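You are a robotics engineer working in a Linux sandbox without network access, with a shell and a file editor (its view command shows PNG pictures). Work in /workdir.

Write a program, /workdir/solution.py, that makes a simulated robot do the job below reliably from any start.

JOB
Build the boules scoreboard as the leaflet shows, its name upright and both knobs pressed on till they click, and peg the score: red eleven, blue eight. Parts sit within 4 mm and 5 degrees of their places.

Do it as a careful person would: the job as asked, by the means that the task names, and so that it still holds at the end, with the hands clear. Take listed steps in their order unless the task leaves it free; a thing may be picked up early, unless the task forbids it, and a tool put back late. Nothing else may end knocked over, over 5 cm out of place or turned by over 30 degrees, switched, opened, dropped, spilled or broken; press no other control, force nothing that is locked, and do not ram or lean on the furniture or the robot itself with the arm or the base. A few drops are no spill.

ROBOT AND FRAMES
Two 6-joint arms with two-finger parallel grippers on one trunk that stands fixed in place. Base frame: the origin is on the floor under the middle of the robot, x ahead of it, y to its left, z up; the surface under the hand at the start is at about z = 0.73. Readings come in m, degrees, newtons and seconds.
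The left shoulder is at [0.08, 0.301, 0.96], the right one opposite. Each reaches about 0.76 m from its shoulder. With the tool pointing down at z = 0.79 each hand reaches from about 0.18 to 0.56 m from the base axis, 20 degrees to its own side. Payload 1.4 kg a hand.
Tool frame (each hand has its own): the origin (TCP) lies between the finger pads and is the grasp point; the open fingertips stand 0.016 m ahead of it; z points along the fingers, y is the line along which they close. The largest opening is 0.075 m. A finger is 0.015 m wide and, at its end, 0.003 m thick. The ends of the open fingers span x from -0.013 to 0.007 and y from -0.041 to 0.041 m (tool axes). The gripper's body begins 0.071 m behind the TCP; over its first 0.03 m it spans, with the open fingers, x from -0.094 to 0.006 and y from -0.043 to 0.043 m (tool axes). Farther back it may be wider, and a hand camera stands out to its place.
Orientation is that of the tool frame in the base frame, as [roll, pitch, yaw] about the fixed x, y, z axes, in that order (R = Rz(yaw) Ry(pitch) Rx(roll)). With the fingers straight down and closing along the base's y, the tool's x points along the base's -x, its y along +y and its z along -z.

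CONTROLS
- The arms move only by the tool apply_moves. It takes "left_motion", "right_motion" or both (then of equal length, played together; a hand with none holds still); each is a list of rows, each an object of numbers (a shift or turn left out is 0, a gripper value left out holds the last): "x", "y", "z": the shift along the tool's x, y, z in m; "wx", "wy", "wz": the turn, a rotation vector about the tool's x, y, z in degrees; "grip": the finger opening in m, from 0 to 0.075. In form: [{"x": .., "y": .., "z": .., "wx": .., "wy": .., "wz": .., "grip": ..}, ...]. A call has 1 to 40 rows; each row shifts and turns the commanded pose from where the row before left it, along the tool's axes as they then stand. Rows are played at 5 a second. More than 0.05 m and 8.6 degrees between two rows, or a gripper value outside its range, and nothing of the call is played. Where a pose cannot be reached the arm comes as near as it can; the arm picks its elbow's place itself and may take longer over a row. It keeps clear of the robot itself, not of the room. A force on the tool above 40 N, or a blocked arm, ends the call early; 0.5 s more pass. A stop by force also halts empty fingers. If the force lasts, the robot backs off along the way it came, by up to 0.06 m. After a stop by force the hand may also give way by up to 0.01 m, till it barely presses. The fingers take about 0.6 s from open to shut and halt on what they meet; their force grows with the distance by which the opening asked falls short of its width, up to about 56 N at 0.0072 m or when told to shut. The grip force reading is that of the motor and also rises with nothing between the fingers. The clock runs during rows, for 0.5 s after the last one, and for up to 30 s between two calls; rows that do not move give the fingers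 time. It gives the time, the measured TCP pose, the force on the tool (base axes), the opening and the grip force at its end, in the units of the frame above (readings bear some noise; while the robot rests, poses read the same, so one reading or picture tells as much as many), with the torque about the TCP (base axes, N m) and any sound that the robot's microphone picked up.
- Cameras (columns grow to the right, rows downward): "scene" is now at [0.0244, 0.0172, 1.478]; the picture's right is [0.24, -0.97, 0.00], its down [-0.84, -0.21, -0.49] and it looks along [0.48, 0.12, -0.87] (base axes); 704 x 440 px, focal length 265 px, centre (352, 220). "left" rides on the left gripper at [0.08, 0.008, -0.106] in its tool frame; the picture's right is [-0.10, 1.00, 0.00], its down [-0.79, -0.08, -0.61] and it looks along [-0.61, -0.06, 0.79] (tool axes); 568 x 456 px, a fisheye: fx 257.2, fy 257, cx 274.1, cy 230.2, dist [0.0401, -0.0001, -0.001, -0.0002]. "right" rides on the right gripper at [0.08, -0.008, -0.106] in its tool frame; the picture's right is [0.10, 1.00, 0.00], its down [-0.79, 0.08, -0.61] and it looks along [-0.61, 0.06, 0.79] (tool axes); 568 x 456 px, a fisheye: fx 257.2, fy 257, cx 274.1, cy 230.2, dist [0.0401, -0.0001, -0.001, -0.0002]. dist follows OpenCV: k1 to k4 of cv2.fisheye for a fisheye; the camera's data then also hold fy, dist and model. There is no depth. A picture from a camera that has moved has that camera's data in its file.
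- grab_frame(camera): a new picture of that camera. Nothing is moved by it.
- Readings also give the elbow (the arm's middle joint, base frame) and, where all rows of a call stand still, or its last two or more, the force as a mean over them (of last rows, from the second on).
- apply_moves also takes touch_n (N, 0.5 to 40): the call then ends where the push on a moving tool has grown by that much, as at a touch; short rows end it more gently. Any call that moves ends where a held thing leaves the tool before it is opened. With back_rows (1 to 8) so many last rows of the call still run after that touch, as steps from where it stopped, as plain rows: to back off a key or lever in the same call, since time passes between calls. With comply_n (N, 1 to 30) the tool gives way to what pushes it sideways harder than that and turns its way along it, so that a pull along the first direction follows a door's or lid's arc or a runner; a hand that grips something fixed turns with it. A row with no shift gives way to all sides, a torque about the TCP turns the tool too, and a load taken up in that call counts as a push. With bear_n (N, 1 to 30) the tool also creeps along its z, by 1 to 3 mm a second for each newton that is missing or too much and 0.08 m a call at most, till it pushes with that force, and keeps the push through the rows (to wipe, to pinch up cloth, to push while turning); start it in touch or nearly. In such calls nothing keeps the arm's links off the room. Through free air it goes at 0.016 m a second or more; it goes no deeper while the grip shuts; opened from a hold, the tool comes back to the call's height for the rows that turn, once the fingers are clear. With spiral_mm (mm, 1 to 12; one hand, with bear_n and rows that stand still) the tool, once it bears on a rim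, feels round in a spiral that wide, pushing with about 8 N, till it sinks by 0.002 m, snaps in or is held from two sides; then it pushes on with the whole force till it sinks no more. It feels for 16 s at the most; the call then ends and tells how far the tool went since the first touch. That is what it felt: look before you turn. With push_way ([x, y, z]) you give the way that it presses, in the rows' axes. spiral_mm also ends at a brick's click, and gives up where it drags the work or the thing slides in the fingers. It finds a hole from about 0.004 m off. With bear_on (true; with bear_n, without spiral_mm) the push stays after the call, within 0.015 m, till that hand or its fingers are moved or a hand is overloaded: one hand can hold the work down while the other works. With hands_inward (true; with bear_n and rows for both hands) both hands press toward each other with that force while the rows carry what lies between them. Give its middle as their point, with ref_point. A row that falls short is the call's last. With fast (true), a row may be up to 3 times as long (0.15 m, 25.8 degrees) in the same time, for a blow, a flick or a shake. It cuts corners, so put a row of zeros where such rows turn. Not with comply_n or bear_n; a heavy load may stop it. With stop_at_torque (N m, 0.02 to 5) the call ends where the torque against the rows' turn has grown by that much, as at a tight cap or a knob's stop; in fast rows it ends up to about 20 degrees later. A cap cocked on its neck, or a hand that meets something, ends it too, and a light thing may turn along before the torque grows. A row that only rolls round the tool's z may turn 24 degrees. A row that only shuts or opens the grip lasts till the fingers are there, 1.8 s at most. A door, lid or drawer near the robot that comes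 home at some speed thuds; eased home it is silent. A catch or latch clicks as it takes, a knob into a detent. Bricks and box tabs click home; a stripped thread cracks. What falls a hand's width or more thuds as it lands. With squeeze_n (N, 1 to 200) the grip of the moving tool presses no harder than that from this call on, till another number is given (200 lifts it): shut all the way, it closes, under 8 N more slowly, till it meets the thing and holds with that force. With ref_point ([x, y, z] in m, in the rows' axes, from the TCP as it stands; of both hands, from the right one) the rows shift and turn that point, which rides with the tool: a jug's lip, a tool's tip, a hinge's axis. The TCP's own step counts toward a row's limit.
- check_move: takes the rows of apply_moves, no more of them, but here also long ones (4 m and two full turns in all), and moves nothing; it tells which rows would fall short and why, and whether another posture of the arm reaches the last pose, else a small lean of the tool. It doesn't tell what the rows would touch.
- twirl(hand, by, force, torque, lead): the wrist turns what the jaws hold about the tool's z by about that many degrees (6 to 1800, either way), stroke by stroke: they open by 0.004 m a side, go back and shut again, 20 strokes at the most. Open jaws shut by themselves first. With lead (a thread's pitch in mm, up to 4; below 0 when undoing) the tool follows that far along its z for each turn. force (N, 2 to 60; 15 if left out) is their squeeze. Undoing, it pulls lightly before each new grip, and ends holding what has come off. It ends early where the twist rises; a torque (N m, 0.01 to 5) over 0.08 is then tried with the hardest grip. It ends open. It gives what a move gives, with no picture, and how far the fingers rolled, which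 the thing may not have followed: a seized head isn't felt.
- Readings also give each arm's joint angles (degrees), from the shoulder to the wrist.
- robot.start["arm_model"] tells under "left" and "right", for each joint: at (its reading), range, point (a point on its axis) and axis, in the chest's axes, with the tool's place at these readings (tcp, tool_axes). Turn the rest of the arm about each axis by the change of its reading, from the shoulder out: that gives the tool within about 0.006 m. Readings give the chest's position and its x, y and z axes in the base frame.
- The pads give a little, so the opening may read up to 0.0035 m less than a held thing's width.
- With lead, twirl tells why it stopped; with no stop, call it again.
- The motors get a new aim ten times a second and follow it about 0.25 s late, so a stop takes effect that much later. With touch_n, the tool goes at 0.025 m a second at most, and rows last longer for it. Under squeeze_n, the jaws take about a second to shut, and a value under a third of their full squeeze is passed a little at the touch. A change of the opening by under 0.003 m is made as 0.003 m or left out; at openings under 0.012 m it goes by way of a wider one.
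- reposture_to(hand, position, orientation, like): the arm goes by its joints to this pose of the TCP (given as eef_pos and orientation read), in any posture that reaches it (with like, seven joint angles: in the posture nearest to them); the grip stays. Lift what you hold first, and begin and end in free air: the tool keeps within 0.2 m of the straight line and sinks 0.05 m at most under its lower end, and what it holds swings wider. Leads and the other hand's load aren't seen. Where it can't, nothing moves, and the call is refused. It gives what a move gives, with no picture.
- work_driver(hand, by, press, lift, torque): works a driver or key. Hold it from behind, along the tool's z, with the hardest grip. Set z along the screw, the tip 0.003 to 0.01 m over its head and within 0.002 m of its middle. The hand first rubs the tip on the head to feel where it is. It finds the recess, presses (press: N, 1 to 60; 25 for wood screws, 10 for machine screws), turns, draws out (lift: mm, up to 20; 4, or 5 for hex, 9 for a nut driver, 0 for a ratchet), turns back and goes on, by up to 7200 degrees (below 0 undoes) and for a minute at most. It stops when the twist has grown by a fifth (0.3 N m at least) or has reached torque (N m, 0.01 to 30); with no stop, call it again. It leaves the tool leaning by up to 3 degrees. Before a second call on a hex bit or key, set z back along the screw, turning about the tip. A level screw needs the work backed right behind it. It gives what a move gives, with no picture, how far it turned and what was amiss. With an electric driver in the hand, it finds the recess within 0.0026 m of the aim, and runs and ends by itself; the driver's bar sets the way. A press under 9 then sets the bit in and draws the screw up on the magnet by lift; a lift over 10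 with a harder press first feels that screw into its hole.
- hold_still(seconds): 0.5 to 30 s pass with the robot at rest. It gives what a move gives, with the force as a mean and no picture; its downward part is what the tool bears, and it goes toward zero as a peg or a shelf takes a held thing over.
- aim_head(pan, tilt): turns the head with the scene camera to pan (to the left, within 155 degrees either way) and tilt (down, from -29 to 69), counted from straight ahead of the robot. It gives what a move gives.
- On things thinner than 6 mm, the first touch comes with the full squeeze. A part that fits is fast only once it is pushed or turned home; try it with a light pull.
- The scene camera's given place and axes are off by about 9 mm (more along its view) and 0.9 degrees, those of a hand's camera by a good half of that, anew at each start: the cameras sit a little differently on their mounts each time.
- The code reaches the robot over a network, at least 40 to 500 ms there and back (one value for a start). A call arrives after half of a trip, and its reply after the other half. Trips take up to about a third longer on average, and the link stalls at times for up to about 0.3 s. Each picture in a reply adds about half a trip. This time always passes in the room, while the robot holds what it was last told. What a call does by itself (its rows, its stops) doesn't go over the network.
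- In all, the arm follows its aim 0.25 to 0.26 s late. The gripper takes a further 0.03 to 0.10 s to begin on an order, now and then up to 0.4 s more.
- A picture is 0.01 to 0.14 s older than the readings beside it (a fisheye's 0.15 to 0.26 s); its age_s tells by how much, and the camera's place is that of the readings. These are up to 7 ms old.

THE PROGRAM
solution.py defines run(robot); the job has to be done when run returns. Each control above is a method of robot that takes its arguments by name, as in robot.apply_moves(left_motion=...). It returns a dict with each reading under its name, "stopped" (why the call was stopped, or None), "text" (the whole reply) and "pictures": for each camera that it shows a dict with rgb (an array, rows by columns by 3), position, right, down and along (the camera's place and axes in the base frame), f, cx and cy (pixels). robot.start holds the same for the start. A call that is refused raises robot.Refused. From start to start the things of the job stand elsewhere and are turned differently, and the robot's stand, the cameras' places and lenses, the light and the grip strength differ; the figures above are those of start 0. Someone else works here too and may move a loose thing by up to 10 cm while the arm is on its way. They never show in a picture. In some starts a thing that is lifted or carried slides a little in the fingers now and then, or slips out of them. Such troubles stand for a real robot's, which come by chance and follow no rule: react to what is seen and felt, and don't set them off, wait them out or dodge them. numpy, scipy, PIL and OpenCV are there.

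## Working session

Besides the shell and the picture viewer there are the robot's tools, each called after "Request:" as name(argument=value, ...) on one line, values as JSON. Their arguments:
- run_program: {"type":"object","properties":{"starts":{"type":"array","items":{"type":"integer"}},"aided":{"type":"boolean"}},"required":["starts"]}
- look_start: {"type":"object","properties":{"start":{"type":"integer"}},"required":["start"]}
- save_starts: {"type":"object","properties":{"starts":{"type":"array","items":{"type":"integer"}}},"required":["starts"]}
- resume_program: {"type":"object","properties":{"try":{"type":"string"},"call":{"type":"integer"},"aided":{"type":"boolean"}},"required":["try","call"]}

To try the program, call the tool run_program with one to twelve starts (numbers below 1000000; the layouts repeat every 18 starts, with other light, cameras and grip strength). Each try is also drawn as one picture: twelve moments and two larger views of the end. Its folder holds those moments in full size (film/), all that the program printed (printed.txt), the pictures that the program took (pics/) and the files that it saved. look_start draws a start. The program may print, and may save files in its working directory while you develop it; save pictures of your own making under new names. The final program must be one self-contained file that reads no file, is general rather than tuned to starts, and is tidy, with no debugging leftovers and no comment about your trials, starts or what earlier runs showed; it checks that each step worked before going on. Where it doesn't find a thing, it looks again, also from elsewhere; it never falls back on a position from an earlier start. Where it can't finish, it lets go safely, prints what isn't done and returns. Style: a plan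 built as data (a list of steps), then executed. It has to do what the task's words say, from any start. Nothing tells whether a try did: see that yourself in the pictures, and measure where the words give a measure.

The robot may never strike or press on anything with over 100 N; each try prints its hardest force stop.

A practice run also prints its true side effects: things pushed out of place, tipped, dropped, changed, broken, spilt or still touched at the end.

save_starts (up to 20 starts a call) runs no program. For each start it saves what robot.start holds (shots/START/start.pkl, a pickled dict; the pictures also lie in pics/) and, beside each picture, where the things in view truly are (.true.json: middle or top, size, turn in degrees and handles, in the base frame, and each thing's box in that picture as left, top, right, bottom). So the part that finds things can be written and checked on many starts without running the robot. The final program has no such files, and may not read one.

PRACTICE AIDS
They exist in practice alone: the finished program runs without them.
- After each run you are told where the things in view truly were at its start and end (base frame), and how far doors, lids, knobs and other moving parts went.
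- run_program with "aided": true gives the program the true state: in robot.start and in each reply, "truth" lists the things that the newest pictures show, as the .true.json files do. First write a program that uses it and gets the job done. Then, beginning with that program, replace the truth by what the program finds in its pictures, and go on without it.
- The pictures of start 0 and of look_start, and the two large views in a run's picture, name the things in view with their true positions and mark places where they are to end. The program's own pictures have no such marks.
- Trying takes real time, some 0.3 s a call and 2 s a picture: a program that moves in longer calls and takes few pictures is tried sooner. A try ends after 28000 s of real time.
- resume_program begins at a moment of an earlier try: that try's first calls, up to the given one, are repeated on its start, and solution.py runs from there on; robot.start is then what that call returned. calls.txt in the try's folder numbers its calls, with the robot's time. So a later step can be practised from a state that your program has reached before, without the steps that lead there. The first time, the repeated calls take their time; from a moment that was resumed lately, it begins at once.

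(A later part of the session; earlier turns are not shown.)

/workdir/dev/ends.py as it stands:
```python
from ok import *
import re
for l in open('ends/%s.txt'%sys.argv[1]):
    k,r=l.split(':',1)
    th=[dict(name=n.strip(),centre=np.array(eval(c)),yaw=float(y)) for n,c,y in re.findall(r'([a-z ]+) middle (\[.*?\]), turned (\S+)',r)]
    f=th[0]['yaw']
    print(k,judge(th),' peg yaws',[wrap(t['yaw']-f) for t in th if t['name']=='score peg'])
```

```bash
cd /workdir; cmp solution.py /tmp/final_032.py && cmp solution.py runs/032_start341/solution.py && echo unchanged; cd dev; cat > ends/032.txt <<'E'
307: scoreboard foot middle [0.49, 0.205, 0.745], turned 177.0 degrees; red score post middle [0.551, 0.18, 0.846], turned 177.0 degrees; score peg middle [0.435, 0.197, 0.856], turned 180.0 degrees; blue score post middle [0.427, 0.187, 0.846], turned 177.0 degrees; score peg middle [0.545, 0.191, 0.876], turned 179.0 degrees; slate middle [0.488, 0.183, 0.836], turned -3.0 degrees; chalk stick middle [0.466, 0.233, 0.767], turned -93.0 degrees; jack ball middle [0.516, 0.23, 0.771], turned -3.0 degrees; name bar middle [0.489, 0.183, 0.933], turned 177.0 degrees; ball knob middle [0.424, 0.187, 0.962], turned 71.0 degrees; ball knob middle [0.554, 0.18, 0.962], turned 171.0 degrees
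309: scoreboard foot middle [0.498, -0.108, 0.745], turned -92.0 degrees; red score post middle [0.522, -0.046, 0.846], turned -92.0 degrees; score peg middle [0.508, -0.163, 0.856], turned -85.0 degrees; blue score post middle [0.518, -0.17, 0.846], turned -92.0 degrees; score peg middle [0.511, -0.053, 0.876], turned -90.0 degrees; slate middle [0.52, -0.108, 0.836], turned -91.0 degrees; chalk stick middle [0.471, -0.131, 0.767], turned -62.0 degrees; jack ball middle [0.473, -0.082, 0.771], turned -47.0 degrees; name bar middle [0.52, -0.108, 0.933], turned 89.0 degrees; ball knob middle [0.518, -0.173, 0.962], turned -178.0 degrees; ball knob middle [0.522, -0.043, 0.962], turned 33.0 degrees
314: scoreboard foot middle [0.434, 0.205, 0.745], turned -91.0 degrees; red score post middle [0.457, 0.267, 0.846], turned -91.0 degrees; score peg middle [0.444, 0.15, 0.855], turned -84.0 degrees; blue score post middle [0.454, 0.143, 0.846], turned -91.0 degrees; score peg middle [0.446, 0.26, 0.876], turned 179.0 degrees; slate middle [0.456, 0.204, 0.836], turned -91.0 degrees; chalk stick middle [0.407, 0.181, 0.767], turned -77.0 degrees; jack ball middle [0.408, 0.231, 0.771], turned -90.0 degrees; name bar middle [0.456, 0.205, 0.933], turned 89.0 degrees; ball knob middle [0.457, 0.27, 0.962], turned -132.0 degrees; ball knob middle [0.454, 0.14, 0.962], turned 125.0 degrees
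318: scoreboard foot middle [0.419, 0.208, 0.745], turned -70.0 degrees; red score post middle [0.419, 0.274, 0.846], turned -70.0 degrees; score peg middle [0.411, 0.264, 0.876], turned -73.0 degrees; blue score post middle [0.461, 0.157, 0.846], turned -70.0 degrees; score peg middle [0.449, 0.161, 0.856], turned -67.0 degrees; slate middle [0.44, 0.217, 0.836], turned -70.0 degrees; chalk stick middle [0.404, 0.176, 0.767], turned -55.0 degrees; jack ball middle [0.387, 0.223, 0.771], turned -107.0 degrees; name bar middle [0.441, 0.216, 0.933], turned 110.0 degrees; ball knob middle [0.462, 0.154, 0.962], turned 172.0 degrees; ball knob middle [0.418, 0.277, 0.962], turned 135.0 degrees
320: scoreboard foot middle [0.503, 0.257, 0.745], turned -50.0 degrees; red score post middle [0.48, 0.319, 0.846], turned -50.0 degrees; score peg middle [0.547, 0.223, 0.856], turned -54.0 degrees; blue score post middle [0.559, 0.224, 0.846], turned -50.0 degrees; score peg middle [0.477, 0.307, 0.877], turned -54.0 degrees; slate middle [0.52, 0.272, 0.836], turned -51.0 degrees; chalk stick middle [0.499, 0.222, 0.767], turned -35.0 degrees; jack ball middle [0.467, 0.26, 0.771], turned -49.0 degrees; name bar middle [0.521, 0.272, 0.933], turned -50.0 degrees; ball knob middle [0.478, 0.322, 0.962], turned 165.0 degrees; ball knob middle [0.561, 0.222, 0.962], turned 158.0 degrees
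322: scoreboard foot middle [0.469, 0.045, 0.745], turned -141.0 degrees; red score post middle [0.531, 0.066, 0.846], turned -141.0 degrees; score peg middle [0.52, 0.07, 0.876], turned -140.0 degrees; blue score post middle [0.434, -0.011, 0.846], turned -141.0 degrees; score peg middle [0.433, 0.001, 0.856], turned -137.0 degrees; slate middle [0.484, 0.028, 0.836], turned -141.0 degrees; chalk stick middle [0.434, 0.05, 0.767], turned -111.0 degrees; jack ball middle [0.472, 0.081, 0.771], turned -56.0 degrees; name bar middle [0.483, 0.028, 0.933], turned 39.0 degrees; ball knob middle [0.432, -0.013, 0.962], turned -53.0 degrees; ball knob middle [0.534, 0.068, 0.962], turned -42.0 degrees
326: scoreboard foot middle [0.46, 0.219, 0.745], turned -148.0 degrees; red score post middle [0.524, 0.234, 0.846], turned -148.0 degrees; score peg middle [0.419, 0.18, 0.856], turned -145.0 degrees; blue score post middle [0.419, 0.168, 0.846], turned -148.0 degrees; score peg middle [0.512, 0.239, 0.876], turned -148.0 degrees; slate middle [0.472, 0.201, 0.836], turned 32.0 degrees; chalk stick middle [0.425, 0.229, 0.767], turned -117.0 degrees; jack ball middle [0.467, 0.255, 0.771], turned -7.0 degrees; name bar middle [0.471, 0.201, 0.933], turned -148.0 degrees; ball knob middle [0.416, 0.166, 0.962], turned -17.0 degrees; ball knob middle [0.526, 0.235, 0.962], turned -47.0 degrees
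328: scoreboard foot middle [0.403, 0.15, 0.745], turned -149.0 degrees; red score post middle [0.468, 0.163, 0.846], turned -149.0 degrees; score peg middle [0.362, 0.112, 0.855], turned -148.0 degrees; blue score post middle [0.362, 0.098, 0.846], turned -149.0 degrees; score peg middle [0.455, 0.169, 0.876], turned -146.0 degrees; slate middle [0.415, 0.131, 0.836], turned -148.0 degrees; chalk stick middle [0.369, 0.158, 0.767], turned -103.0 degrees; jack ball middle [0.411, 0.185, 0.771], turned -30.0 degrees; name bar middle [0.415, 0.13, 0.933], turned 31.0 degrees; ball knob middle [0.47, 0.164, 0.962], turned 130.0 degrees; ball knob middle [0.359, 0.097, 0.962], turned 92.0 degrees
331: scoreboard foot middle [0.482, -0.033, 0.745], turned -101.0 degrees; red score post middle [0.516, 0.024, 0.846], turned -101.0 degrees; score peg middle [0.504, 0.019, 0.876], turned -104.0 degrees; blue score post middle [0.492, -0.097, 0.846], turned -101.0 degrees; score peg middle [0.483, -0.088, 0.856], turned -97.0 degrees; slate middle [0.504, -0.038, 0.836], turned -101.0 degrees; chalk stick middle [0.451, -0.053, 0.767], turned -86.0 degrees; jack ball middle [0.462, -0.003, 0.771], turned 42.0 degrees; name bar middle [0.504, -0.037, 0.933], turned -101.0 degrees; ball knob middle [0.517, 0.027, 0.962], turned -57.0 degrees; ball knob middle [0.492, -0.1, 0.962], turned -1.0 degrees
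337: scoreboard foot middle [0.475, 0.112, 0.745], turned -61.0 degrees; red score post middle [0.464, 0.177, 0.846], turned -61.0 degrees; score peg middle [0.511, 0.069, 0.855], turned -54.0 degrees; blue score post middle [0.524, 0.069, 0.846], turned -61.0 degrees; score peg middle [0.458, 0.166, 0.876], turned -72.0 degrees; slate middle [0.495, 0.122, 0.836], turned -60.0 degrees; chalk stick middle [0.465, 0.078, 0.767], turned -46.0 degrees; jack ball middle [0.44, 0.122, 0.771], turned -113.0 degrees; name bar middle [0.494, 0.124, 0.933], turned -60.0 degrees; ball knob middle [0.463, 0.18, 0.962], turned 142.0 degrees; ball knob middle [0.526, 0.066, 0.962], turned 132.0 degrees
341: scoreboard foot middle [0.438, 0.022, 0.745], turned -132.0 degrees; red score post middle [0.496, 0.053, 0.846], turned -132.0 degrees; score peg middle [0.411, -0.026, 0.855], turned -125.0 degrees; blue score post middle [0.413, -0.039, 0.846], turned -132.0 degrees; score peg middle [0.483, 0.055, 0.877], turned -131.0 degrees; slate middle [0.456, 0.008, 0.836], turned -132.0 degrees; chalk stick middle [0.402, 0.02, 0.767], turned -102.0 degrees; jack ball middle [0.436, 0.058, 0.771], turned 50.0 degrees; name bar middle [0.455, 0.007, 0.933], turned -132.0 degrees; ball knob middle [0.411, -0.041, 0.962], turned 26.0 degrees; ball knob middle [0.498, 0.056, 0.962], turned -84.0 degrees
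E
python ends.py 032
```

```text
unchanged
307 0.3 0.7 0.8 0.2 0.4 0.6 0.8 0.5 0.9 0.9  peg yaws [3.0, 2.0]
309 0.8 0.8 0.8/1 0.8/1 0.8 0.8 1.1 0.2 0.8 0.8  peg yaws [7.0, 2.0]
314 0.4 1.0 0.6 0.4 0.4 0.9 0.8 0.7 0.7 0.8  peg yaws [7.0, -90.0]
318 0.6 0.3 1.5 1.4 0.7 0.5 1.0 1.1 0.6 1.0  peg yaws [-3.0, 3.0]
320 0.4 0.8 0.9/1 1.4 1.1 0.9 0.9 0.6 0.9 0.9  peg yaws [-4.0, -4.0]
322 0.9 0.7 1.2 0.2 1.0 0.3 1.0 0.1 1.3 0.8  peg yaws [1.0, 4.0]
326 0.8 0.5 0.7 0.9 0.8 0.5 1.2 0.8 1.1 0.7  peg yaws [3.0, 0.0]
328 0.5 1.5 0.7/1 1.3 0.6 0.8 1.6 0.2 1.3 0.6  peg yaws [1.0, 3.0]
331 0.7 1.1 0.9 0.5 1.1 1.3 0.8 0.9 0.6 1.3  peg yaws [-3.0, 4.0]
337 0.2 0.6 1.0/1 1.4/1 0.6 0.3 0.8 0.8 0.7 1.0  peg yaws [7.0, -11.0]
341 0.4 0.2 1.8 0.7 0.4 0.1 0.8 0.6 0.6 1.5  peg yaws [7.0, 1.0]
```

View /workdir/runs/032_start335/film.png

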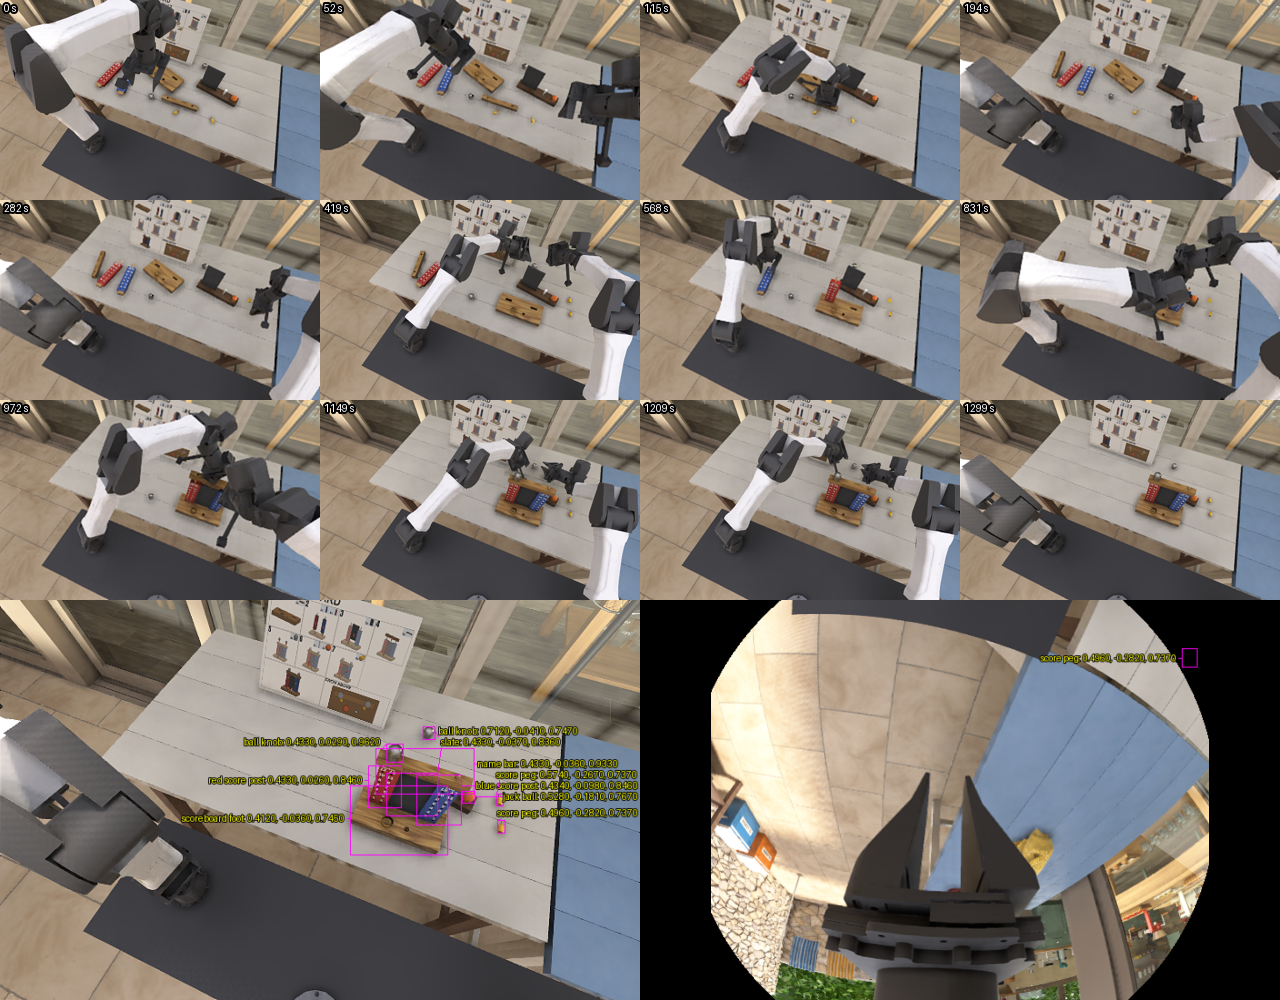

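```bash
cd /workdir; sed -n 44,330p src/g_grips.py
```

```text
class Stop:
    """Where a part is taken or left: its equally good poses, their ways out, and whether it is pressed there."""

    def __init__(self, kind, pose, out=LIFT * Z, slides=(0.0,), pressed=False):
        slides = np.repeat(slides, len(kind.twins))
        self.twins = np.resize(kind.twins, (len(slides), 4, 4))
        self.poses = move(slides[:, None] * unit(out)) @ pose @ self.twins
        self.outs, self.slides, self.pressed = out - slides[:, None] * unit(out), slides, pressed
        self.things = None       # what stands round it, where that isn't what stands there now


def seat_stop(name, pose, slides=None):
    seat = SEATS[name]
    return Stop(KINDS[PARTS[name]], pose, -pose[:3, :3] @ seat.way * (seat.depth + 0.02), slides or seat.slides, seat.clicks)


@dataclass
class Leg:
    """One carry of a part: the grip is on the part turned by twin; it ends in one of a stop's poses."""
    arm: Arm
    grip: Grip
    twin: np.ndarray
    stop: Stop
    choice: int


class Transfer:
    """Finds the arm and grip that take a part to its goal, by way of free spots on the table where need be.

    Costs are kept in rows with a column for each arm and grip. Reserve keeps the joints so many more degrees off their limits.
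    """

    def __init__(self, arms, body, things, reserve=0.0):
        self.arms, self.body, self.things = arms, body, [thing for thing in things if thing is not body]
        self.holder = next((arm for arm in arms if arm.load is body), None)
        grips = list(body.kind.grips) + ([Grip(self.holder.hold, self.holder.gap, 0.0)] if self.holder else [])
        self.columns, self.grips = list(itertools.product(arms, grips)), np.array([grip.pose for grip in grips])
        # Limits are eased for the grip in which a part is held, which is never quite the one that was planned.
        self.sorts, self.reserve = np.array([(grip.width, k == len(body.kind.grips)) for k, grip in enumerate(grips)]), reserve
        bulky = hand_spheres()
        fits = distances(apply(self.grips, bulky[:, :3]), bulky[:, 3], blocks_of([(body.shape, np.eye(4))])) > 0.003
        self.fixed = np.tile([grip.cost if fit else np.inf for grip, fit in zip(grips, fits)], 2)
        for failed, pose in body.failures:
            self.fixed += np.concatenate([3 * (arm is failed) * ramp(apart(pose, self.grips)[1], 45, 0) for arm in arms])
        if self.holder:
            self.fixed[[len(grips) - 1, -1]] = np.inf

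    def costs(self, stop, exact=True, wanted=None):
        """The cost of each column at a stop, and its best pose; only exact ones heed what is in the way."""
        tools = stop.poses[:, None] @ self.grips
        wanted = np.ones(len(self.columns), bool) if wanted is None else wanted
        table = np.full((len(tools), 2, len(self.grips)), np.inf)
        for (k, some), sort in itertools.product(enumerate(wanted.reshape(2, -1)), np.unique(self.sorts, axis=0)):
            rows, columns = np.nonzero((tools[..., 2, 2] < (-0.8 if stop.pressed else 0.35)) & some & (self.sorts == sort).all(1))
            if len(rows):
                table[rows, k, columns] = self._costs(self.arms[k], *sort, tools[rows, columns], stop.outs[rows], stop, exact)
        table = table.reshape(len(tools), -1) + stop.slides[:, None] / 0.012
        return table.min(0), table.argmin(0)

    def _costs(self, arm, width, eased, tools, outs, stop, exact):
        """The cost of tool poses at a stop: of the worst place on the part's way out and on the open fingers' way back."""
        opening, things = min(width + 2 * self.body.kind.spare, OPEN), stop.things or self.things
        reserve, ease = (-2.0, 0.002) if eased else (self.reserve, 0.0)
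        spaces, dip = (Space(arm, [width, opening], things), Space(arm, [opening], things)), 0.0005 + ease
        lowest = (tools[:, 2, :3] @ spaces[1].spheres[:, :3].T - spaces[1].spheres[:, 3]).min(-1) + tools[:, 2, 3]
        cost = np.where(lowest > TABLE - dip, 0.0, np.inf)
        for back, out in [(0, 0), (0, 1), (1, 0), (0, 0.2), (0.4, 0), (0, 0.5)][:6 if exact else 2]:
            live, space = np.isfinite(cost), spaces[back > 0]
            q = arm.angles(move(out * outs[live]) @ tools[live] @ shift(z=-back * STANDOFF))
            slack = arm.chain.slack(q) - reserve
            here = np.where(slack > 4, 2 * ramp(slack, 22, 4) + np.abs(q[:, 4] - 90) / 60 + np.abs(q[:, 5]) / 200, np.inf)
            k = np.isfinite(here)
            if stop.pressed and not back + out:
                here[k] += 12 * ramp(arm.strength(q[k]), 28, 12)
            if exact and k.any():
                gaps, freedom = space.gaps(q[k], dip), space.freedom(q[k]) - 0.001 * reserve
                clear = (gaps > 0.001 - ease) & (freedom > 0)
                here[k] += np.where(clear, 2 * ramp(gaps, 0.012, 0) + 3 * ramp(freedom, 0.015, 0), np.inf)
            cost[live] = np.maximum(cost[live], here)
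        return cost

    def source(self):
        """The cost of having the part in each column's grip, and the twin to take."""
        body = self.body
        if self.holder:
            held = [arm is self.holder and grip is self.columns[-1][1] for arm, grip in self.columns]
            return np.where(held, 0, np.inf), np.zeros(len(held), int)
        stop = seat_stop(body.name, body.pose, [0.0]) if body.seated else Stop(body.kind, body.pose)
        if body.tumbled and not body.seated:
            # It may lie on another thing, which the fingertips may then brush as they do the table.
            stop.things = [Ghost(thing.shape, shift(z=-0.0015) @ thing.pose) for thing in self.things]
        costs, twins = self.costs(stop)
        return costs + self.fixed, twins

    def outlook(self, rough):
        """About the cost of having the part in each column's grip, after regrasps at spots with these rough costs."""
        held = self.source()[0]
        for _ in range(2 if len(rough) else 0):
            held = np.minimum(held, (rough + (rough + held).min(1, keepdims=True)).min(0) + self.fixed + REGRASP)
        return held

    def plan(self, goal, spots, direct=True):
        """The next leg of the way; spots gives the free spots when they are needed."""
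        (start, twins), stops, tables = self.source(), [goal], [self.costs(goal)]
        column, best = int(np.argmin(start + tables[0][0])), 0
        if not direct or (start + tables[0][0])[column] > REGRASP + 4:
            stops += spots()
            tables += [self.costs(stop, exact=False) for stop in stops[1:]]
            column, best = self._detour(start, stops, tables, direct)
        return Leg(*self.columns[column], self.body.kind.twins[twins[column]], stops[best], tables[best][1][column])

    def anywhere(self, spots):
        """The easiest leg to one of some spots."""
        start, twins = self.source()
        rough = [(start + self.costs(stop, False, np.isfinite(start))[0]).min() for stop in spots]
        for k in np.argsort(rough)[:60]:
            end, choices = self.costs(spots[k], True, np.isfinite(start))
            column = int(np.argmin(start + end))
            if np.isfinite((start + end)[column]):
                return Leg(*self.columns[column], self.body.kind.twins[twins[column]], spots[k], choices[column])
        raise NoGrip("no grip moves the " + self.body.name)

    def _detour(self, start, stops, tables, direct):
        """The first column and stop of the cheapest way with up to three regrasps; stops get exact when they are chosen."""
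        exact = {0}
        while True:
            C = np.array([table[0] for table in tables])
            levels = [np.r_[0, np.full(len(C) - 1, np.inf)]]
            for _ in range(3):
                onward = (C + levels[-1][:, None]).min(0)
                levels.append(np.r_[0, (C[1:] + onward + self.fixed).min(1) + REGRASP])
            entry, chain = start, []
            for level in levels[::-1]:
                totals = C + level[:, None] + entry
                totals[0] += 0 if direct or chain else np.inf
                stop, column = np.unravel_index(np.argmin(totals), totals.shape)
                if np.isinf(totals[stop, column]):
                    raise NoGrip("no grip takes the " + self.body.name + " to its place")
                chain.append((int(column), int(stop)))
                entry = C[stop] + self.fixed
                if stop == 0:
                    break
            rough = {stop for _, stop in chain} - exact
            if not rough:
                return chain[0]
            for stop in rough:
                tables[stop] = self.costs(stops[stop])
            exact |= rough


WORK_ROOM = Shape().box((-150, -95, 0), (150, 110, 220))
BOARD_ROOM = Shape().box((-125, -67, 0), (125, 67, 75)).box((-110, -5, 0), (110, 50, 260))


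class Table:
    """The stretch of table that the things stand on, with a hand's width more at its ends, and the board's site on it."""

    def __init__(self, world):
        self.world, self.site, self.shut_in = world, None, set()
        self.seed = 0            # of the free spots, which stay the same while a part is on its way
        points = np.vstack([apply(thing.pose, corners(*block))[:, :2] for thing in world.known() for block in thing.shape.blocks])
        inner, along = 0.8 * points + 0.1 * (points.min(0) + points.max(0)), 0.16 * world.things["leaflet"].pose[:2, 0]
        self.bounds = ConvexHull(np.vstack([points, inner + along, inner - along])).equations

    def carries(self, body, poses):
        points = apply(poses, corners(*body.shape.blocks[0]))[..., :2]
        return (points @ self.bounds[:, :2].T + self.bounds[:, 2]).max((-1, -2)) < 0.02

    def fixtures(self):
        return [thing for thing in self.world.known() if not thing.kind.grips or thing.parent is self.world.things["holder"]]

    def loose(self):
        """The parts that lie on the table, but for the foot."""
        return [body for body in self.world.known() if body.kind.grips and body.parent is None and body.name != "foot"]

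    def standing(self, name, site):
        """What will stand round a part when its turn has come."""
        before = list(SEATS)[:list(SEATS).index(name)]
        return ([thing for thing in self.fixtures() if thing.name not in before + [name]]
                + [Ghost(KINDS[PARTS[other]].shape, site @ SEATS[other].pose) for other in before])

    def in_the_way(self, body, sites):
        """Whether a loose thing lies where the board is to be built; those that go in first may lie closer."""
        spheres = body.shape.spheres()
        centres = apply(inv(sites) @ body.pose, spheres[:, :3])
        shape, margin = (KINDS["foot"].shape, 0.025) if "post" in body.name else (WORK_ROOM, 0.0)
        return distances(centres, spheres[:, 3], blocks_of([(shape, np.eye(4))])) < margin

    def board(self, body):
        """The room that the board may take up by the time of a part's turn."""
        return [] if body.name == "foot" else [Ghost(KINDS["foot"].shape if "post" in body.name else BOARD_ROOM, self.site)]

    def can_take(self, body, things, reserve=0.0):
        return np.isfinite(Transfer(self.world.arms, body, things, reserve).source()[0]).any()

    def spots(self, body, rests=None):
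        """Other free places to lay a part down in; the slate can't be taken up from the table, and a fallen knob may stay on its side."""
        if body.name == "slate" and rests is None:
            return []
        rests = body.kind.rests[:1 + (body.tumbled and body.kind is KINDS["knob"])] if rests is None else rests
        x, y, yaw = np.random.default_rng(self.seed).uniform((0.1, -0.5, 0), (0.65, 0.7, 360), (30000, 3)).T
        poses = shift(x, y, TABLE) @ turn(Z, yaw) @ np.resize(rests, (len(x), 4, 4))
        distance, degrees = apart(poses, body.pose)
        poses = poses[self.carries(body, poses) & ((distance > 0.045) | (degrees > 12))]
        others = [thing for thing in self.world.known() if thing is not body]
        if self.site is not None and body.name != "foot":
            others = others + [Ghost(KINDS["foot"].shape if "post" in body.name else WORK_ROOM, self.site)]
        return [Stop(body.kind, pose) for pose in poses[~self.world.crowded(body, poses, 0.03, others)][:300]]

    def tipping_spots(self, transfer):
        """Where the bar, let go on an edge, tips onto the next face toward standing upright, and is easily taken again."""
        bar = transfer.body
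        spots = self.spots(bar, [bar.kind.rests[int(bar.pose[2, 2] < -0.7)]])
        tilt = move(bar.shape.middle) @ turn(X, 33) @ move(-bar.shape.middle)
        handy = [spot for spot in spots if (transfer.costs(spot, False)[0] + transfer.fixed).min() < 2]
        return [Stop(bar.kind, shift(z=0.0085) @ spot.poses[0] @ tilt) for spot in handy]

    def choose_site(self):
        """Where all parts go in most easily, and the fewest have to be moved; the foot's own place is the first site."""
        things, fixtures = self.world.things, self.fixtures()
        x, y, yaw = grid(np.arange(0.34, 0.54, 0.02), np.arange(-0.2, 0.55, 0.025), np.arange(-150, 10, 10))
        sites = shift(x, y, TABLE) @ turn(Z, yaw)
        sites = sites[self.carries(things["foot"], sites) & ~self.world.crowded(things["foot"], sites, 0.04, fixtures)]
        sites = np.concatenate([[self.world.at_rest(things["foot"])], sites])
        moving = REGRASP * (sum(self.in_the_way(body, sites) for body in self.loose()) + (np.arange(len(sites)) > 0))
        transfers = {name: Transfer(self.world.arms, things[name], fixtures, 3.0) for name in SEATS}
        rough = {name: np.array([transfers[name].costs(stop, False)[0] for stop in self.spots(things[name])]) for name in SEATS}
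        outlooks = {name: transfers[name].outlook(rough[name]) for name in SEATS}

        def cost(name, site, exact):
            transfer, outlook = transfers[name], outlooks[name]
            transfer.things = self.standing(name, site)
            if exact and not (things[name] in self.loose() and self.in_the_way(things[name], site)):
                outlook = transfer.outlook(rough[name])
            goal = seat_stop(name, site @ SEATS[name].pose)
            return min((transfer.costs(goal, exact, np.isfinite(outlook))[0] + outlook).min() * (1 + (name == "slate")), 60)

        totals, order = moving, ["slate", "red post", "blue post", "foot"]
        for names, keep in ((order[:1], 500), (order[1:], 200), ([name for name in SEATS if name not in order], 200)):
            totals = totals + [sum(cost(name, site, False) for name in names) for site in sites]
            best = np.argsort(totals)[:keep]
            sites, totals, moving = sites[best], totals[best], moving[best]
        # What a site turns out to cost more than was thought, its neighbours will too.
        exact, least = np.zeros(len(sites), bool), totals[0]
        while not exact[np.argmin(totals)] and (exact.sum() < 12 or totals[exact].min() > least + 45) and exact.sum() < 40:
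            k = np.argmin(totals)
            distance, degrees = apart(sites, sites[k])
            more = moving[k] + sum(cost(name, sites[k], True) for name in SEATS) - totals[k]
            totals = totals + min(more, 25) * np.exp(-(distance / 0.04) ** 2 - (degrees / 20) ** 2) * ~exact
            totals[k] += max(more - 25, 0)
            exact[k] = True
        self.site = sites[np.argmin(np.where(exact, totals, np.inf))]
        self.shut_in = {body for body in self.loose() if not self.can_take(body, fixtures + self.board(body), 5.0)}
```

```bash
cd /workdir; sed -n 175,292p src/b_shapes.py; sed -n 1,75p src/f_paths.py; sed -n 1,45p dev/fake.py
```

```text
    return strokes(cv2.polylines(np.zeros((35, 165), np.float32), lines, False, 1.0), 2)


def leaflet_shape():
    """A panel that leans back from its lower edge; its brown plan view stands out."""
    up = np.array([0, math.sin(math.radians(28)), math.cos(math.radians(28))])
    plan = 101.5 * X + 50 * up
    shape = Shape().patch(153 * up, 210 * X, 149 * up, "white", 12).patch(plan, 72.5 * X, 34 * up, "wood", 4)
    shape.solid([plan + x * X + h * up + y * Y for x in (-72.5, 72.5) for h in (-34, 34) for y in (0, 5)])
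    for k in range(8):
        shape.solid([x * X + (37.7 * k + h) * up + y * Y for x in (-210, 210) for h in (0, 37.7) for y in (0, 170 - 22 * k)])
    return shape


@dataclass
class Grip:
    pose: np.ndarray         # the tool's, in the thing's frame
    width: float
    cost: float


def pinches(width, points, closing, ahead, tilts, pads, cost):
    """Grips that close along an axis, tilted about it from ahead, with a point at a place (x, z) on the pads."""
    grips = []
    for point, tilt, (x, z), side in itertools.product(points, tilts, pads, (1, -1)):
        way = turn(closing, tilt)[:3, :3] @ ahead
        pose = frame([np.cross(side * closing, way), side * closing, way], np.array(point) * MM) @ shift(-x * MM, 0, -z * MM)
        grips.append(Grip(pose, width * MM, cost(point, tilt) + 0.1 * (z - pads[0][1])))
    return grips


def resting(shape, *turns):
    """The shape, turned in these ways, with its middle over the origin and its lowest point on z = 0."""
    poses = []
    for T in turns:
        T = T @ move(-shape.middle)
        lowest = min(apply(T, corners(*block))[:, 2].min() for block in shape.blocks)
        poses.append(shift(z=-lowest) @ T)
    return poses


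@dataclass(eq=False)
class Kind:
    """What is known of a kind of thing beforehand."""
    shape: Shape
    cue: str                 # the stuff that it is sought by
    rests: list              # how it can lie on the table, the usual way first
    twins: np.ndarray        # turns that leave it the same
    grips: list = ()
    squeeze: float = 50.0
    weight: float = 0.1
    spare: float = 0.008     # between it and each open finger
    contrast: float = 1.0    # how well its edges show
    lookalikes: list = ()    # turns that don't leave it the same, but nearly all of its outline


SAME, HALVES, ROUND = turn(Z, [0]), turn(Z, [0, 180]), turn(Z, np.arange(0, 360, 15))
UPRIGHT, LYING = np.eye(4), turn(X, -90)


def make_kinds():
    foot, bar, holder = foot_shape(), bar_shape(), Shape().box((-110, -25, 0), (110, 25, HOLDER_TOP), "brown")
    slate, leaflet = Shape().box((-43.5, -3, 0), (43.5, 3, 160), "dark"), leaflet_shape()
    jack, chalk = Shape().ball(0, 15, "orange"), Shape().rod(0, 0, 0, 60, 6, "white", (-1, 1))
    knob = Shape().ball(19, 15, "steel").rod(0, 0, 0, 10, 12.5, "steel", (-1,))
    peg = Shape().rod(0, 0, -15.7, 0, 7.2, "yellow", (-1, 1)).rod(0, 0, -17.3, -15.7, 5.6, "yellow", (-1,)).rod(0, 0, 0, 16, 2.5, "wood", (1,))
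    walls = [pinches(2 * half, [(x, y, FOOT_TOP) for x in (-65, 65)], Y, -Z, span(30, 5), [(-4, -0.5)], lambda p, t: abs(t) / 12)
             for y, half in ((40.1, 11.9), (-18.1, 33.9))]
    rolls = turn(X, [0, 90, 180, 270])
    kinds = {
        "foot": Kind(foot, "wood", resting(foot, UPRIGHT), SAME, walls[0] + walls[1], 200, 4.8, 0.0035),
        "bar": Kind(bar, "wood", resting(bar, *rolls), HALVES,
                    pinches(24, [(x, 0, 12) for x in span(30, 15)], Y, -Z, span(60, 10), [(0, 4), (0, 8)], lambda p, t: abs(p[0]) / 30)
                    + pinches(24, [(-55, 0, 12), (55, 0, 12)], Y, -Z, span(40, 20), [(0, 4)], lambda p, t: 6)
                    + [grip for closing, ahead in ((Z, Y), (Y, Z))
                       for grip in pinches(24, [(x, 0, 12) for x in span(60, 30)], closing, ahead, span(60, 10), [(0, 15)],
                                           lambda p, t: abs(t) / 30 + abs(p[0]) / 15)],
                    200, 0.8, lookalikes=move(bar.middle) @ rolls[1:] @ move(-bar.middle)),
        "holder": Kind(holder, "brown", resting(holder, UPRIGHT), SAME),
        "leaflet": Kind(leaflet, "wood", resting(leaflet, UPRIGHT), SAME),
        "slate": Kind(slate, "dark", resting(slate, LYING, UPRIGHT), HALVES,
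                      pinches(6, [(x, 0, z) for x in span(24, 12) for z in (146, 153)], Y, -Z, span(80, 5), [(0, 3)],
                              lambda p, t: abs(p[0]) / 30 + (p[2] - 146) / 20), 200, 2.2),
        "jack": Kind(jack, "orange", resting(jack, UPRIGHT), (ROUND[:, None] @ turn(X, span(60, 15))).reshape(-1, 4, 4),
                     pinches(30, [(0, 0, 0)], X, -Z, [0], [(0, 10)], lambda p, t: 0), 25),
        "chalk": Kind(chalk, "white", resting(chalk, LYING, UPRIGHT), ROUND,
                      pinches(12, [(0, 0, 44), (0, 0, 52)], X, -Z, np.arange(0, 121, 10), [(0, 4), (0, 9), (2, 11.5)],
                              lambda p, t: (p[2] - 44) / 20)
                      + pinches(60, [(0, 0, 30)], Z, Y, span(40, 10), [(1, 9)], lambda p, t: 3), 35),
        "knob": Kind(knob, "steel", resting(knob, UPRIGHT, turn(X, -82)), ROUND,
                     pinches(30, [(0, 0, 19)], X, -Z, np.r_[0:41:10, 46, 52, 60:101:10], [(-1, 2), (0, 7)], lambda p, t: t / 60)
                     + pinches(34, [(0, 0, 17)], Z, Y, span(30, 15), [(0, 4)], lambda p, t: 2)
                     + pinches(37, [(1, 0, 16)], unit(X - Z), Y, span(30, 15), [(0, 4)], lambda p, t: 4)
                     + pinches(37, [(-1, 0, 16)], unit(X + Z), Y, span(30, 15), [(0, 4)], lambda p, t: 4),
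                     200, 0.6, contrast=0.92),
        "peg": Kind(peg, "yellow", resting(peg, LYING, UPRIGHT), ROUND,
                    pinches(14, [(0, 0, -12), (0, 0, -9)], X, Z, np.arange(40, 131, 5), [(1, 9), (2, 11), (3, 12)], lambda p, t: t / 60)
                    + pinches(14, [(0, 0, -9)], X, Z, (50, 52.5, 55, 125, 127.5, 130), [(-3, 12.5)], lambda p, t: 4)
                    + pinches(33.5, [(0, 0, -0.75)], Z, Y, span(40, 10), [(1, 8)], lambda p, t: 2)
                    + pinches(33.5, [(0, 0, -0.75)], Z, Y, (-40, -35, 35, 40), [(-2, 10)], lambda p, t: 4),
                    40, contrast=0.87, lookalikes=[shift(z=-0.0165) @ turn(X, 180)]),
    }
    for colour in SIDE:
        post = post_shape(colour)
        kinds[colour] = Kind(post, colour, resting(post, *(LYING @ turn(Z, [0, 180, 90, -90]))), SAME,
                             pinches(46, [(-3 * SIDE[colour], 0, z) for z in range(30, 141, 15)], X, Y, np.arange(-70, 41, 5),
                                     [(0, 4), (0, 8)], lambda p, t: abs(p[2] - 70) / 60), 200, 0.95)
    return kinds


KINDS = make_kinds()
PARTS = {"foot": "foot", "red post": "red", "blue post": "blue", "holder": "holder", "name bar": "bar", "slate": "slate",
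         "leaflet": "leaflet", "jack": "jack", "chalk": "chalk", "first knob": "knob", "second knob": "knob",
         "first peg": "peg", "second peg": "peg"}
IN_HOLDER = {"slate": (-55, 0, 6), "chalk": (32, 0, 6), "jack": (86, 0, 37)}


# ---------------------------------------------------------------- the robot's model


# ---------------------------------------------------------------- paths and moves

STRIDE = np.array([7, 7, 6, 4, 3, 2]) * MM      # about how far a degree of each joint moves the hand
STANDOFF = 0.045                                # from where the fingers go straight to a thing


@dataclass(eq=False)
class Ghost:
    """A shape where a thing is going to be, or may still be."""
    shape: Shape
    pose: np.ndarray


def blocks_of(solids, grow=0.0):
    return [(T, low - grow, high + grow) for shape, T in solids for low, high in shape.blocks]


class Space:
    """What an arm has to keep clear of: the table, some things, the robot and perhaps the other arm."""
    BERTH = hand_berth()

    def __init__(self, arm, gaps, things, other=None, load=None):
        self.arm, self.spheres = arm, hand_spheres(*gaps)
        if load:
            spheres = load.shape.spheres()
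            self.spheres = np.vstack([self.spheres, np.c_[apply(load.rel, spheres[:, :3]), 1.2 * spheres[:, 3]]])
        self.blocks = blocks_of([(thing.shape, thing.pose) for thing in things]) + blocks_of(other.solids() if other else [], 0.012)

    def gaps(self, q, dip=-np.inf):
        """The least gaps to the things, the trunk and the table; the fingertips may reach so far under the table's top."""
        centres, radii = self.arm.spheres(q, self.spheres)
        heights = centres[..., 2] - radii - TABLE
        heights[(radii < 0.006) & (heights > -dip)] = 1.0
        radii = radii + 0.003 * (radii > 0.018)
        return np.min([heights.min(-1) - 0.003, distances(centres, radii, self.blocks), self.to_trunk(centres, radii)], 0)

    @staticmethod
    def to_trunk(centres, radii):
        return distances(centres[..., 8:, :], radii[8:], blocks_of([(TRUNK, np.eye(4))]))

    def freedom(self, q):
        """Above 0 where the robot, going by its readings, finds the arm off its joints' limits, the trunk and itself."""
        centres, radii = self.arm.spheres(q, self.BERTH, as_read=True)
        trunk = self.to_trunk(centres, radii)
        own = norm(centres[..., 11:, None, :] - centres[..., None, :5, :], axis=-1) - radii[11:, None] - radii[:5]
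        limits = self.arm.chain.slack(q + self.arm.joints.q - self.arm.q)
        return np.minimum(np.minimum(trunk - 0.008, own.min((-1, -2)) - 0.004) - self.arm.wariness, (limits - 2) * 0.003)

    def excess(self, q, margin):
        return np.minimum(self.gaps(q) - margin, self.freedom(q))

    def _waypoints(self, ends, count, random):
        """Joint angles near the ends and between them: some with the hand shifted, some with the arm drawn in."""
        q = ends[0] + np.clip(random.uniform(-0.4, 1.4, (count, 1)), 0, 1) * (ends[1] - ends[0])
        sizes, normal, uniform = random.uniform(0.05, 1, (count, 1)), random.normal, random.uniform
        steps = normal(size=(count, 3)) * 0.05 + uniform(0, 0.25, (count, 1)) * Z
        shifted = self.arm.angles(move(sizes * steps) @ self.arm.pose(q) @ move(-sizes * uniform(0, 0.15, (count, 1)) * Z))
        tucked = np.c_[q[:, 0], uniform(-30, 10, count), uniform(70, 120, count), uniform(20, 70, count), np.full(count, 90), q[:, 5]]
        return np.vstack([shifted, q + sizes * (tucked - q)]) + np.tile(sizes, (2, 1)) * normal(size=(2 * count, 6)) * (5, 3, 3, 8, 10, 12)

    def route(self, start, goal, random):
        """The corners of a clear way in joint angles, with the widest of some margins that there is a way for."""
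        ends = np.array([start, goal])

        def length(*way):
            return norm(np.diff(way, axis=0) * STRIDE, axis=1).sum() + 0.05 * len(way)

        def clear(a, b):
            q = np.linspace(a, b, int(norm((b - a) * STRIDE) / 0.008) + 2)
            # Where an end is tight, the way has to widen from there.
            needed = (tight + 0.15 * norm((q[:, None] - ends) * STRIDE, axis=-1)).min(1)
            return (self.excess(q, margin) > np.minimum(needed, 0)).all()

"""A kinematic stand-in: perfect arms, no pictures. Tests the planning."""
from w import *
import traceback
class FakeRobot:
    class Refused(Exception): pass
    def __init__(s,start):
        s.start=start; s.cmd={h:read_pose(start,h) for h in HANDS}; s.gap={h:OPEN for h in HANDS}; s.width=0; s.t=0
    def reply(s):
        r={'stopped':None,'text':'','clock':s.t}
        for h in HANDS:
            r[h+'_eef_pos']=s.cmd[h][:3,3]; r[h+'_orientation']=Rotation.from_matrix(s.cmd[h][:3,:3]).as_euler('xyz',degrees=True); r[h+'_finger_gap']=s.gap[h]; r[h+'_gripper_force']=0; r[h+'_force']=np.zeros(3)
        return r
    def apply_moves(s,**k):
        for h in HANDS:
            for row in k.get(h+'_motion',[]):
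                v=[row.get(n,0) for n in ('x','y','z','wx','wy','wz')]
                assert norm(v[:3])<=0.05 and norm(v[3:])<=8.6, v
                s.cmd[h]=s.cmd[h]@twist(np.r_[v[:3],np.radians(v[3:])]); s.t+=0.2
                if 'grip' in row: s.gap[h]=row['grip'] or s.width
        s.t+=0.5
        return s.reply()
    def check_move(s,**k): return {'text':''}
    def hold_still(s,seconds): s.t+=seconds; return s.reply()
def fake_job(i,jog=None):
    w=ideal(i); r=FakeRobot(w.robot.start); w.robot=r; Arm.FRICTION=np.full(6,1e-6); Arm.strain=lambda *a:np.zeros(6)
    job=Job(w); job.log=[]
    for a in w.arms: a.read(r.reply())
    if not w.things['leaflet'].known: w.things['leaflet'].rel=shift(0.7,0.25,.73)@turn(Z,-90)@shift(y=-.096); w.things['leaflet'].known=True
    def look(*c,**k):
        r.t+=1; job.looks+=len(c)
        for b in w.known(): b.fits=[Fit(0,0,0,1,100,0)]
        return []
    job.looks=0; job.look=look
    take=job.take
    def take2(body,leg): r.width=leg.grip.width; job.log.append(body.name[0]+body.name.split()[-1][:2]+':'+leg.arm.hand[0]); return take(body,leg)
    job.take=take2
    def enter(f): job.glide(f.arm,f.aim(f.short)); return True
    def recognise(b,v):
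        for m in w.family(b): m.known=True
        job.log.append('FOUND'); return True
    job.recognise=recognise; job.enter=enter; job.press=lambda f:(setattr(w,'clicks',w.clicks+1),job.log.append('%.0fN'%f.arm.strength(f.arm.q)))
    return job
def site(job,i):
    f='/tmp/site%d.pkl'%i
    if os.path.exists(f) and not os.environ.get('SITE'): job.table.site=pickle.load(open(f,'rb'))
```

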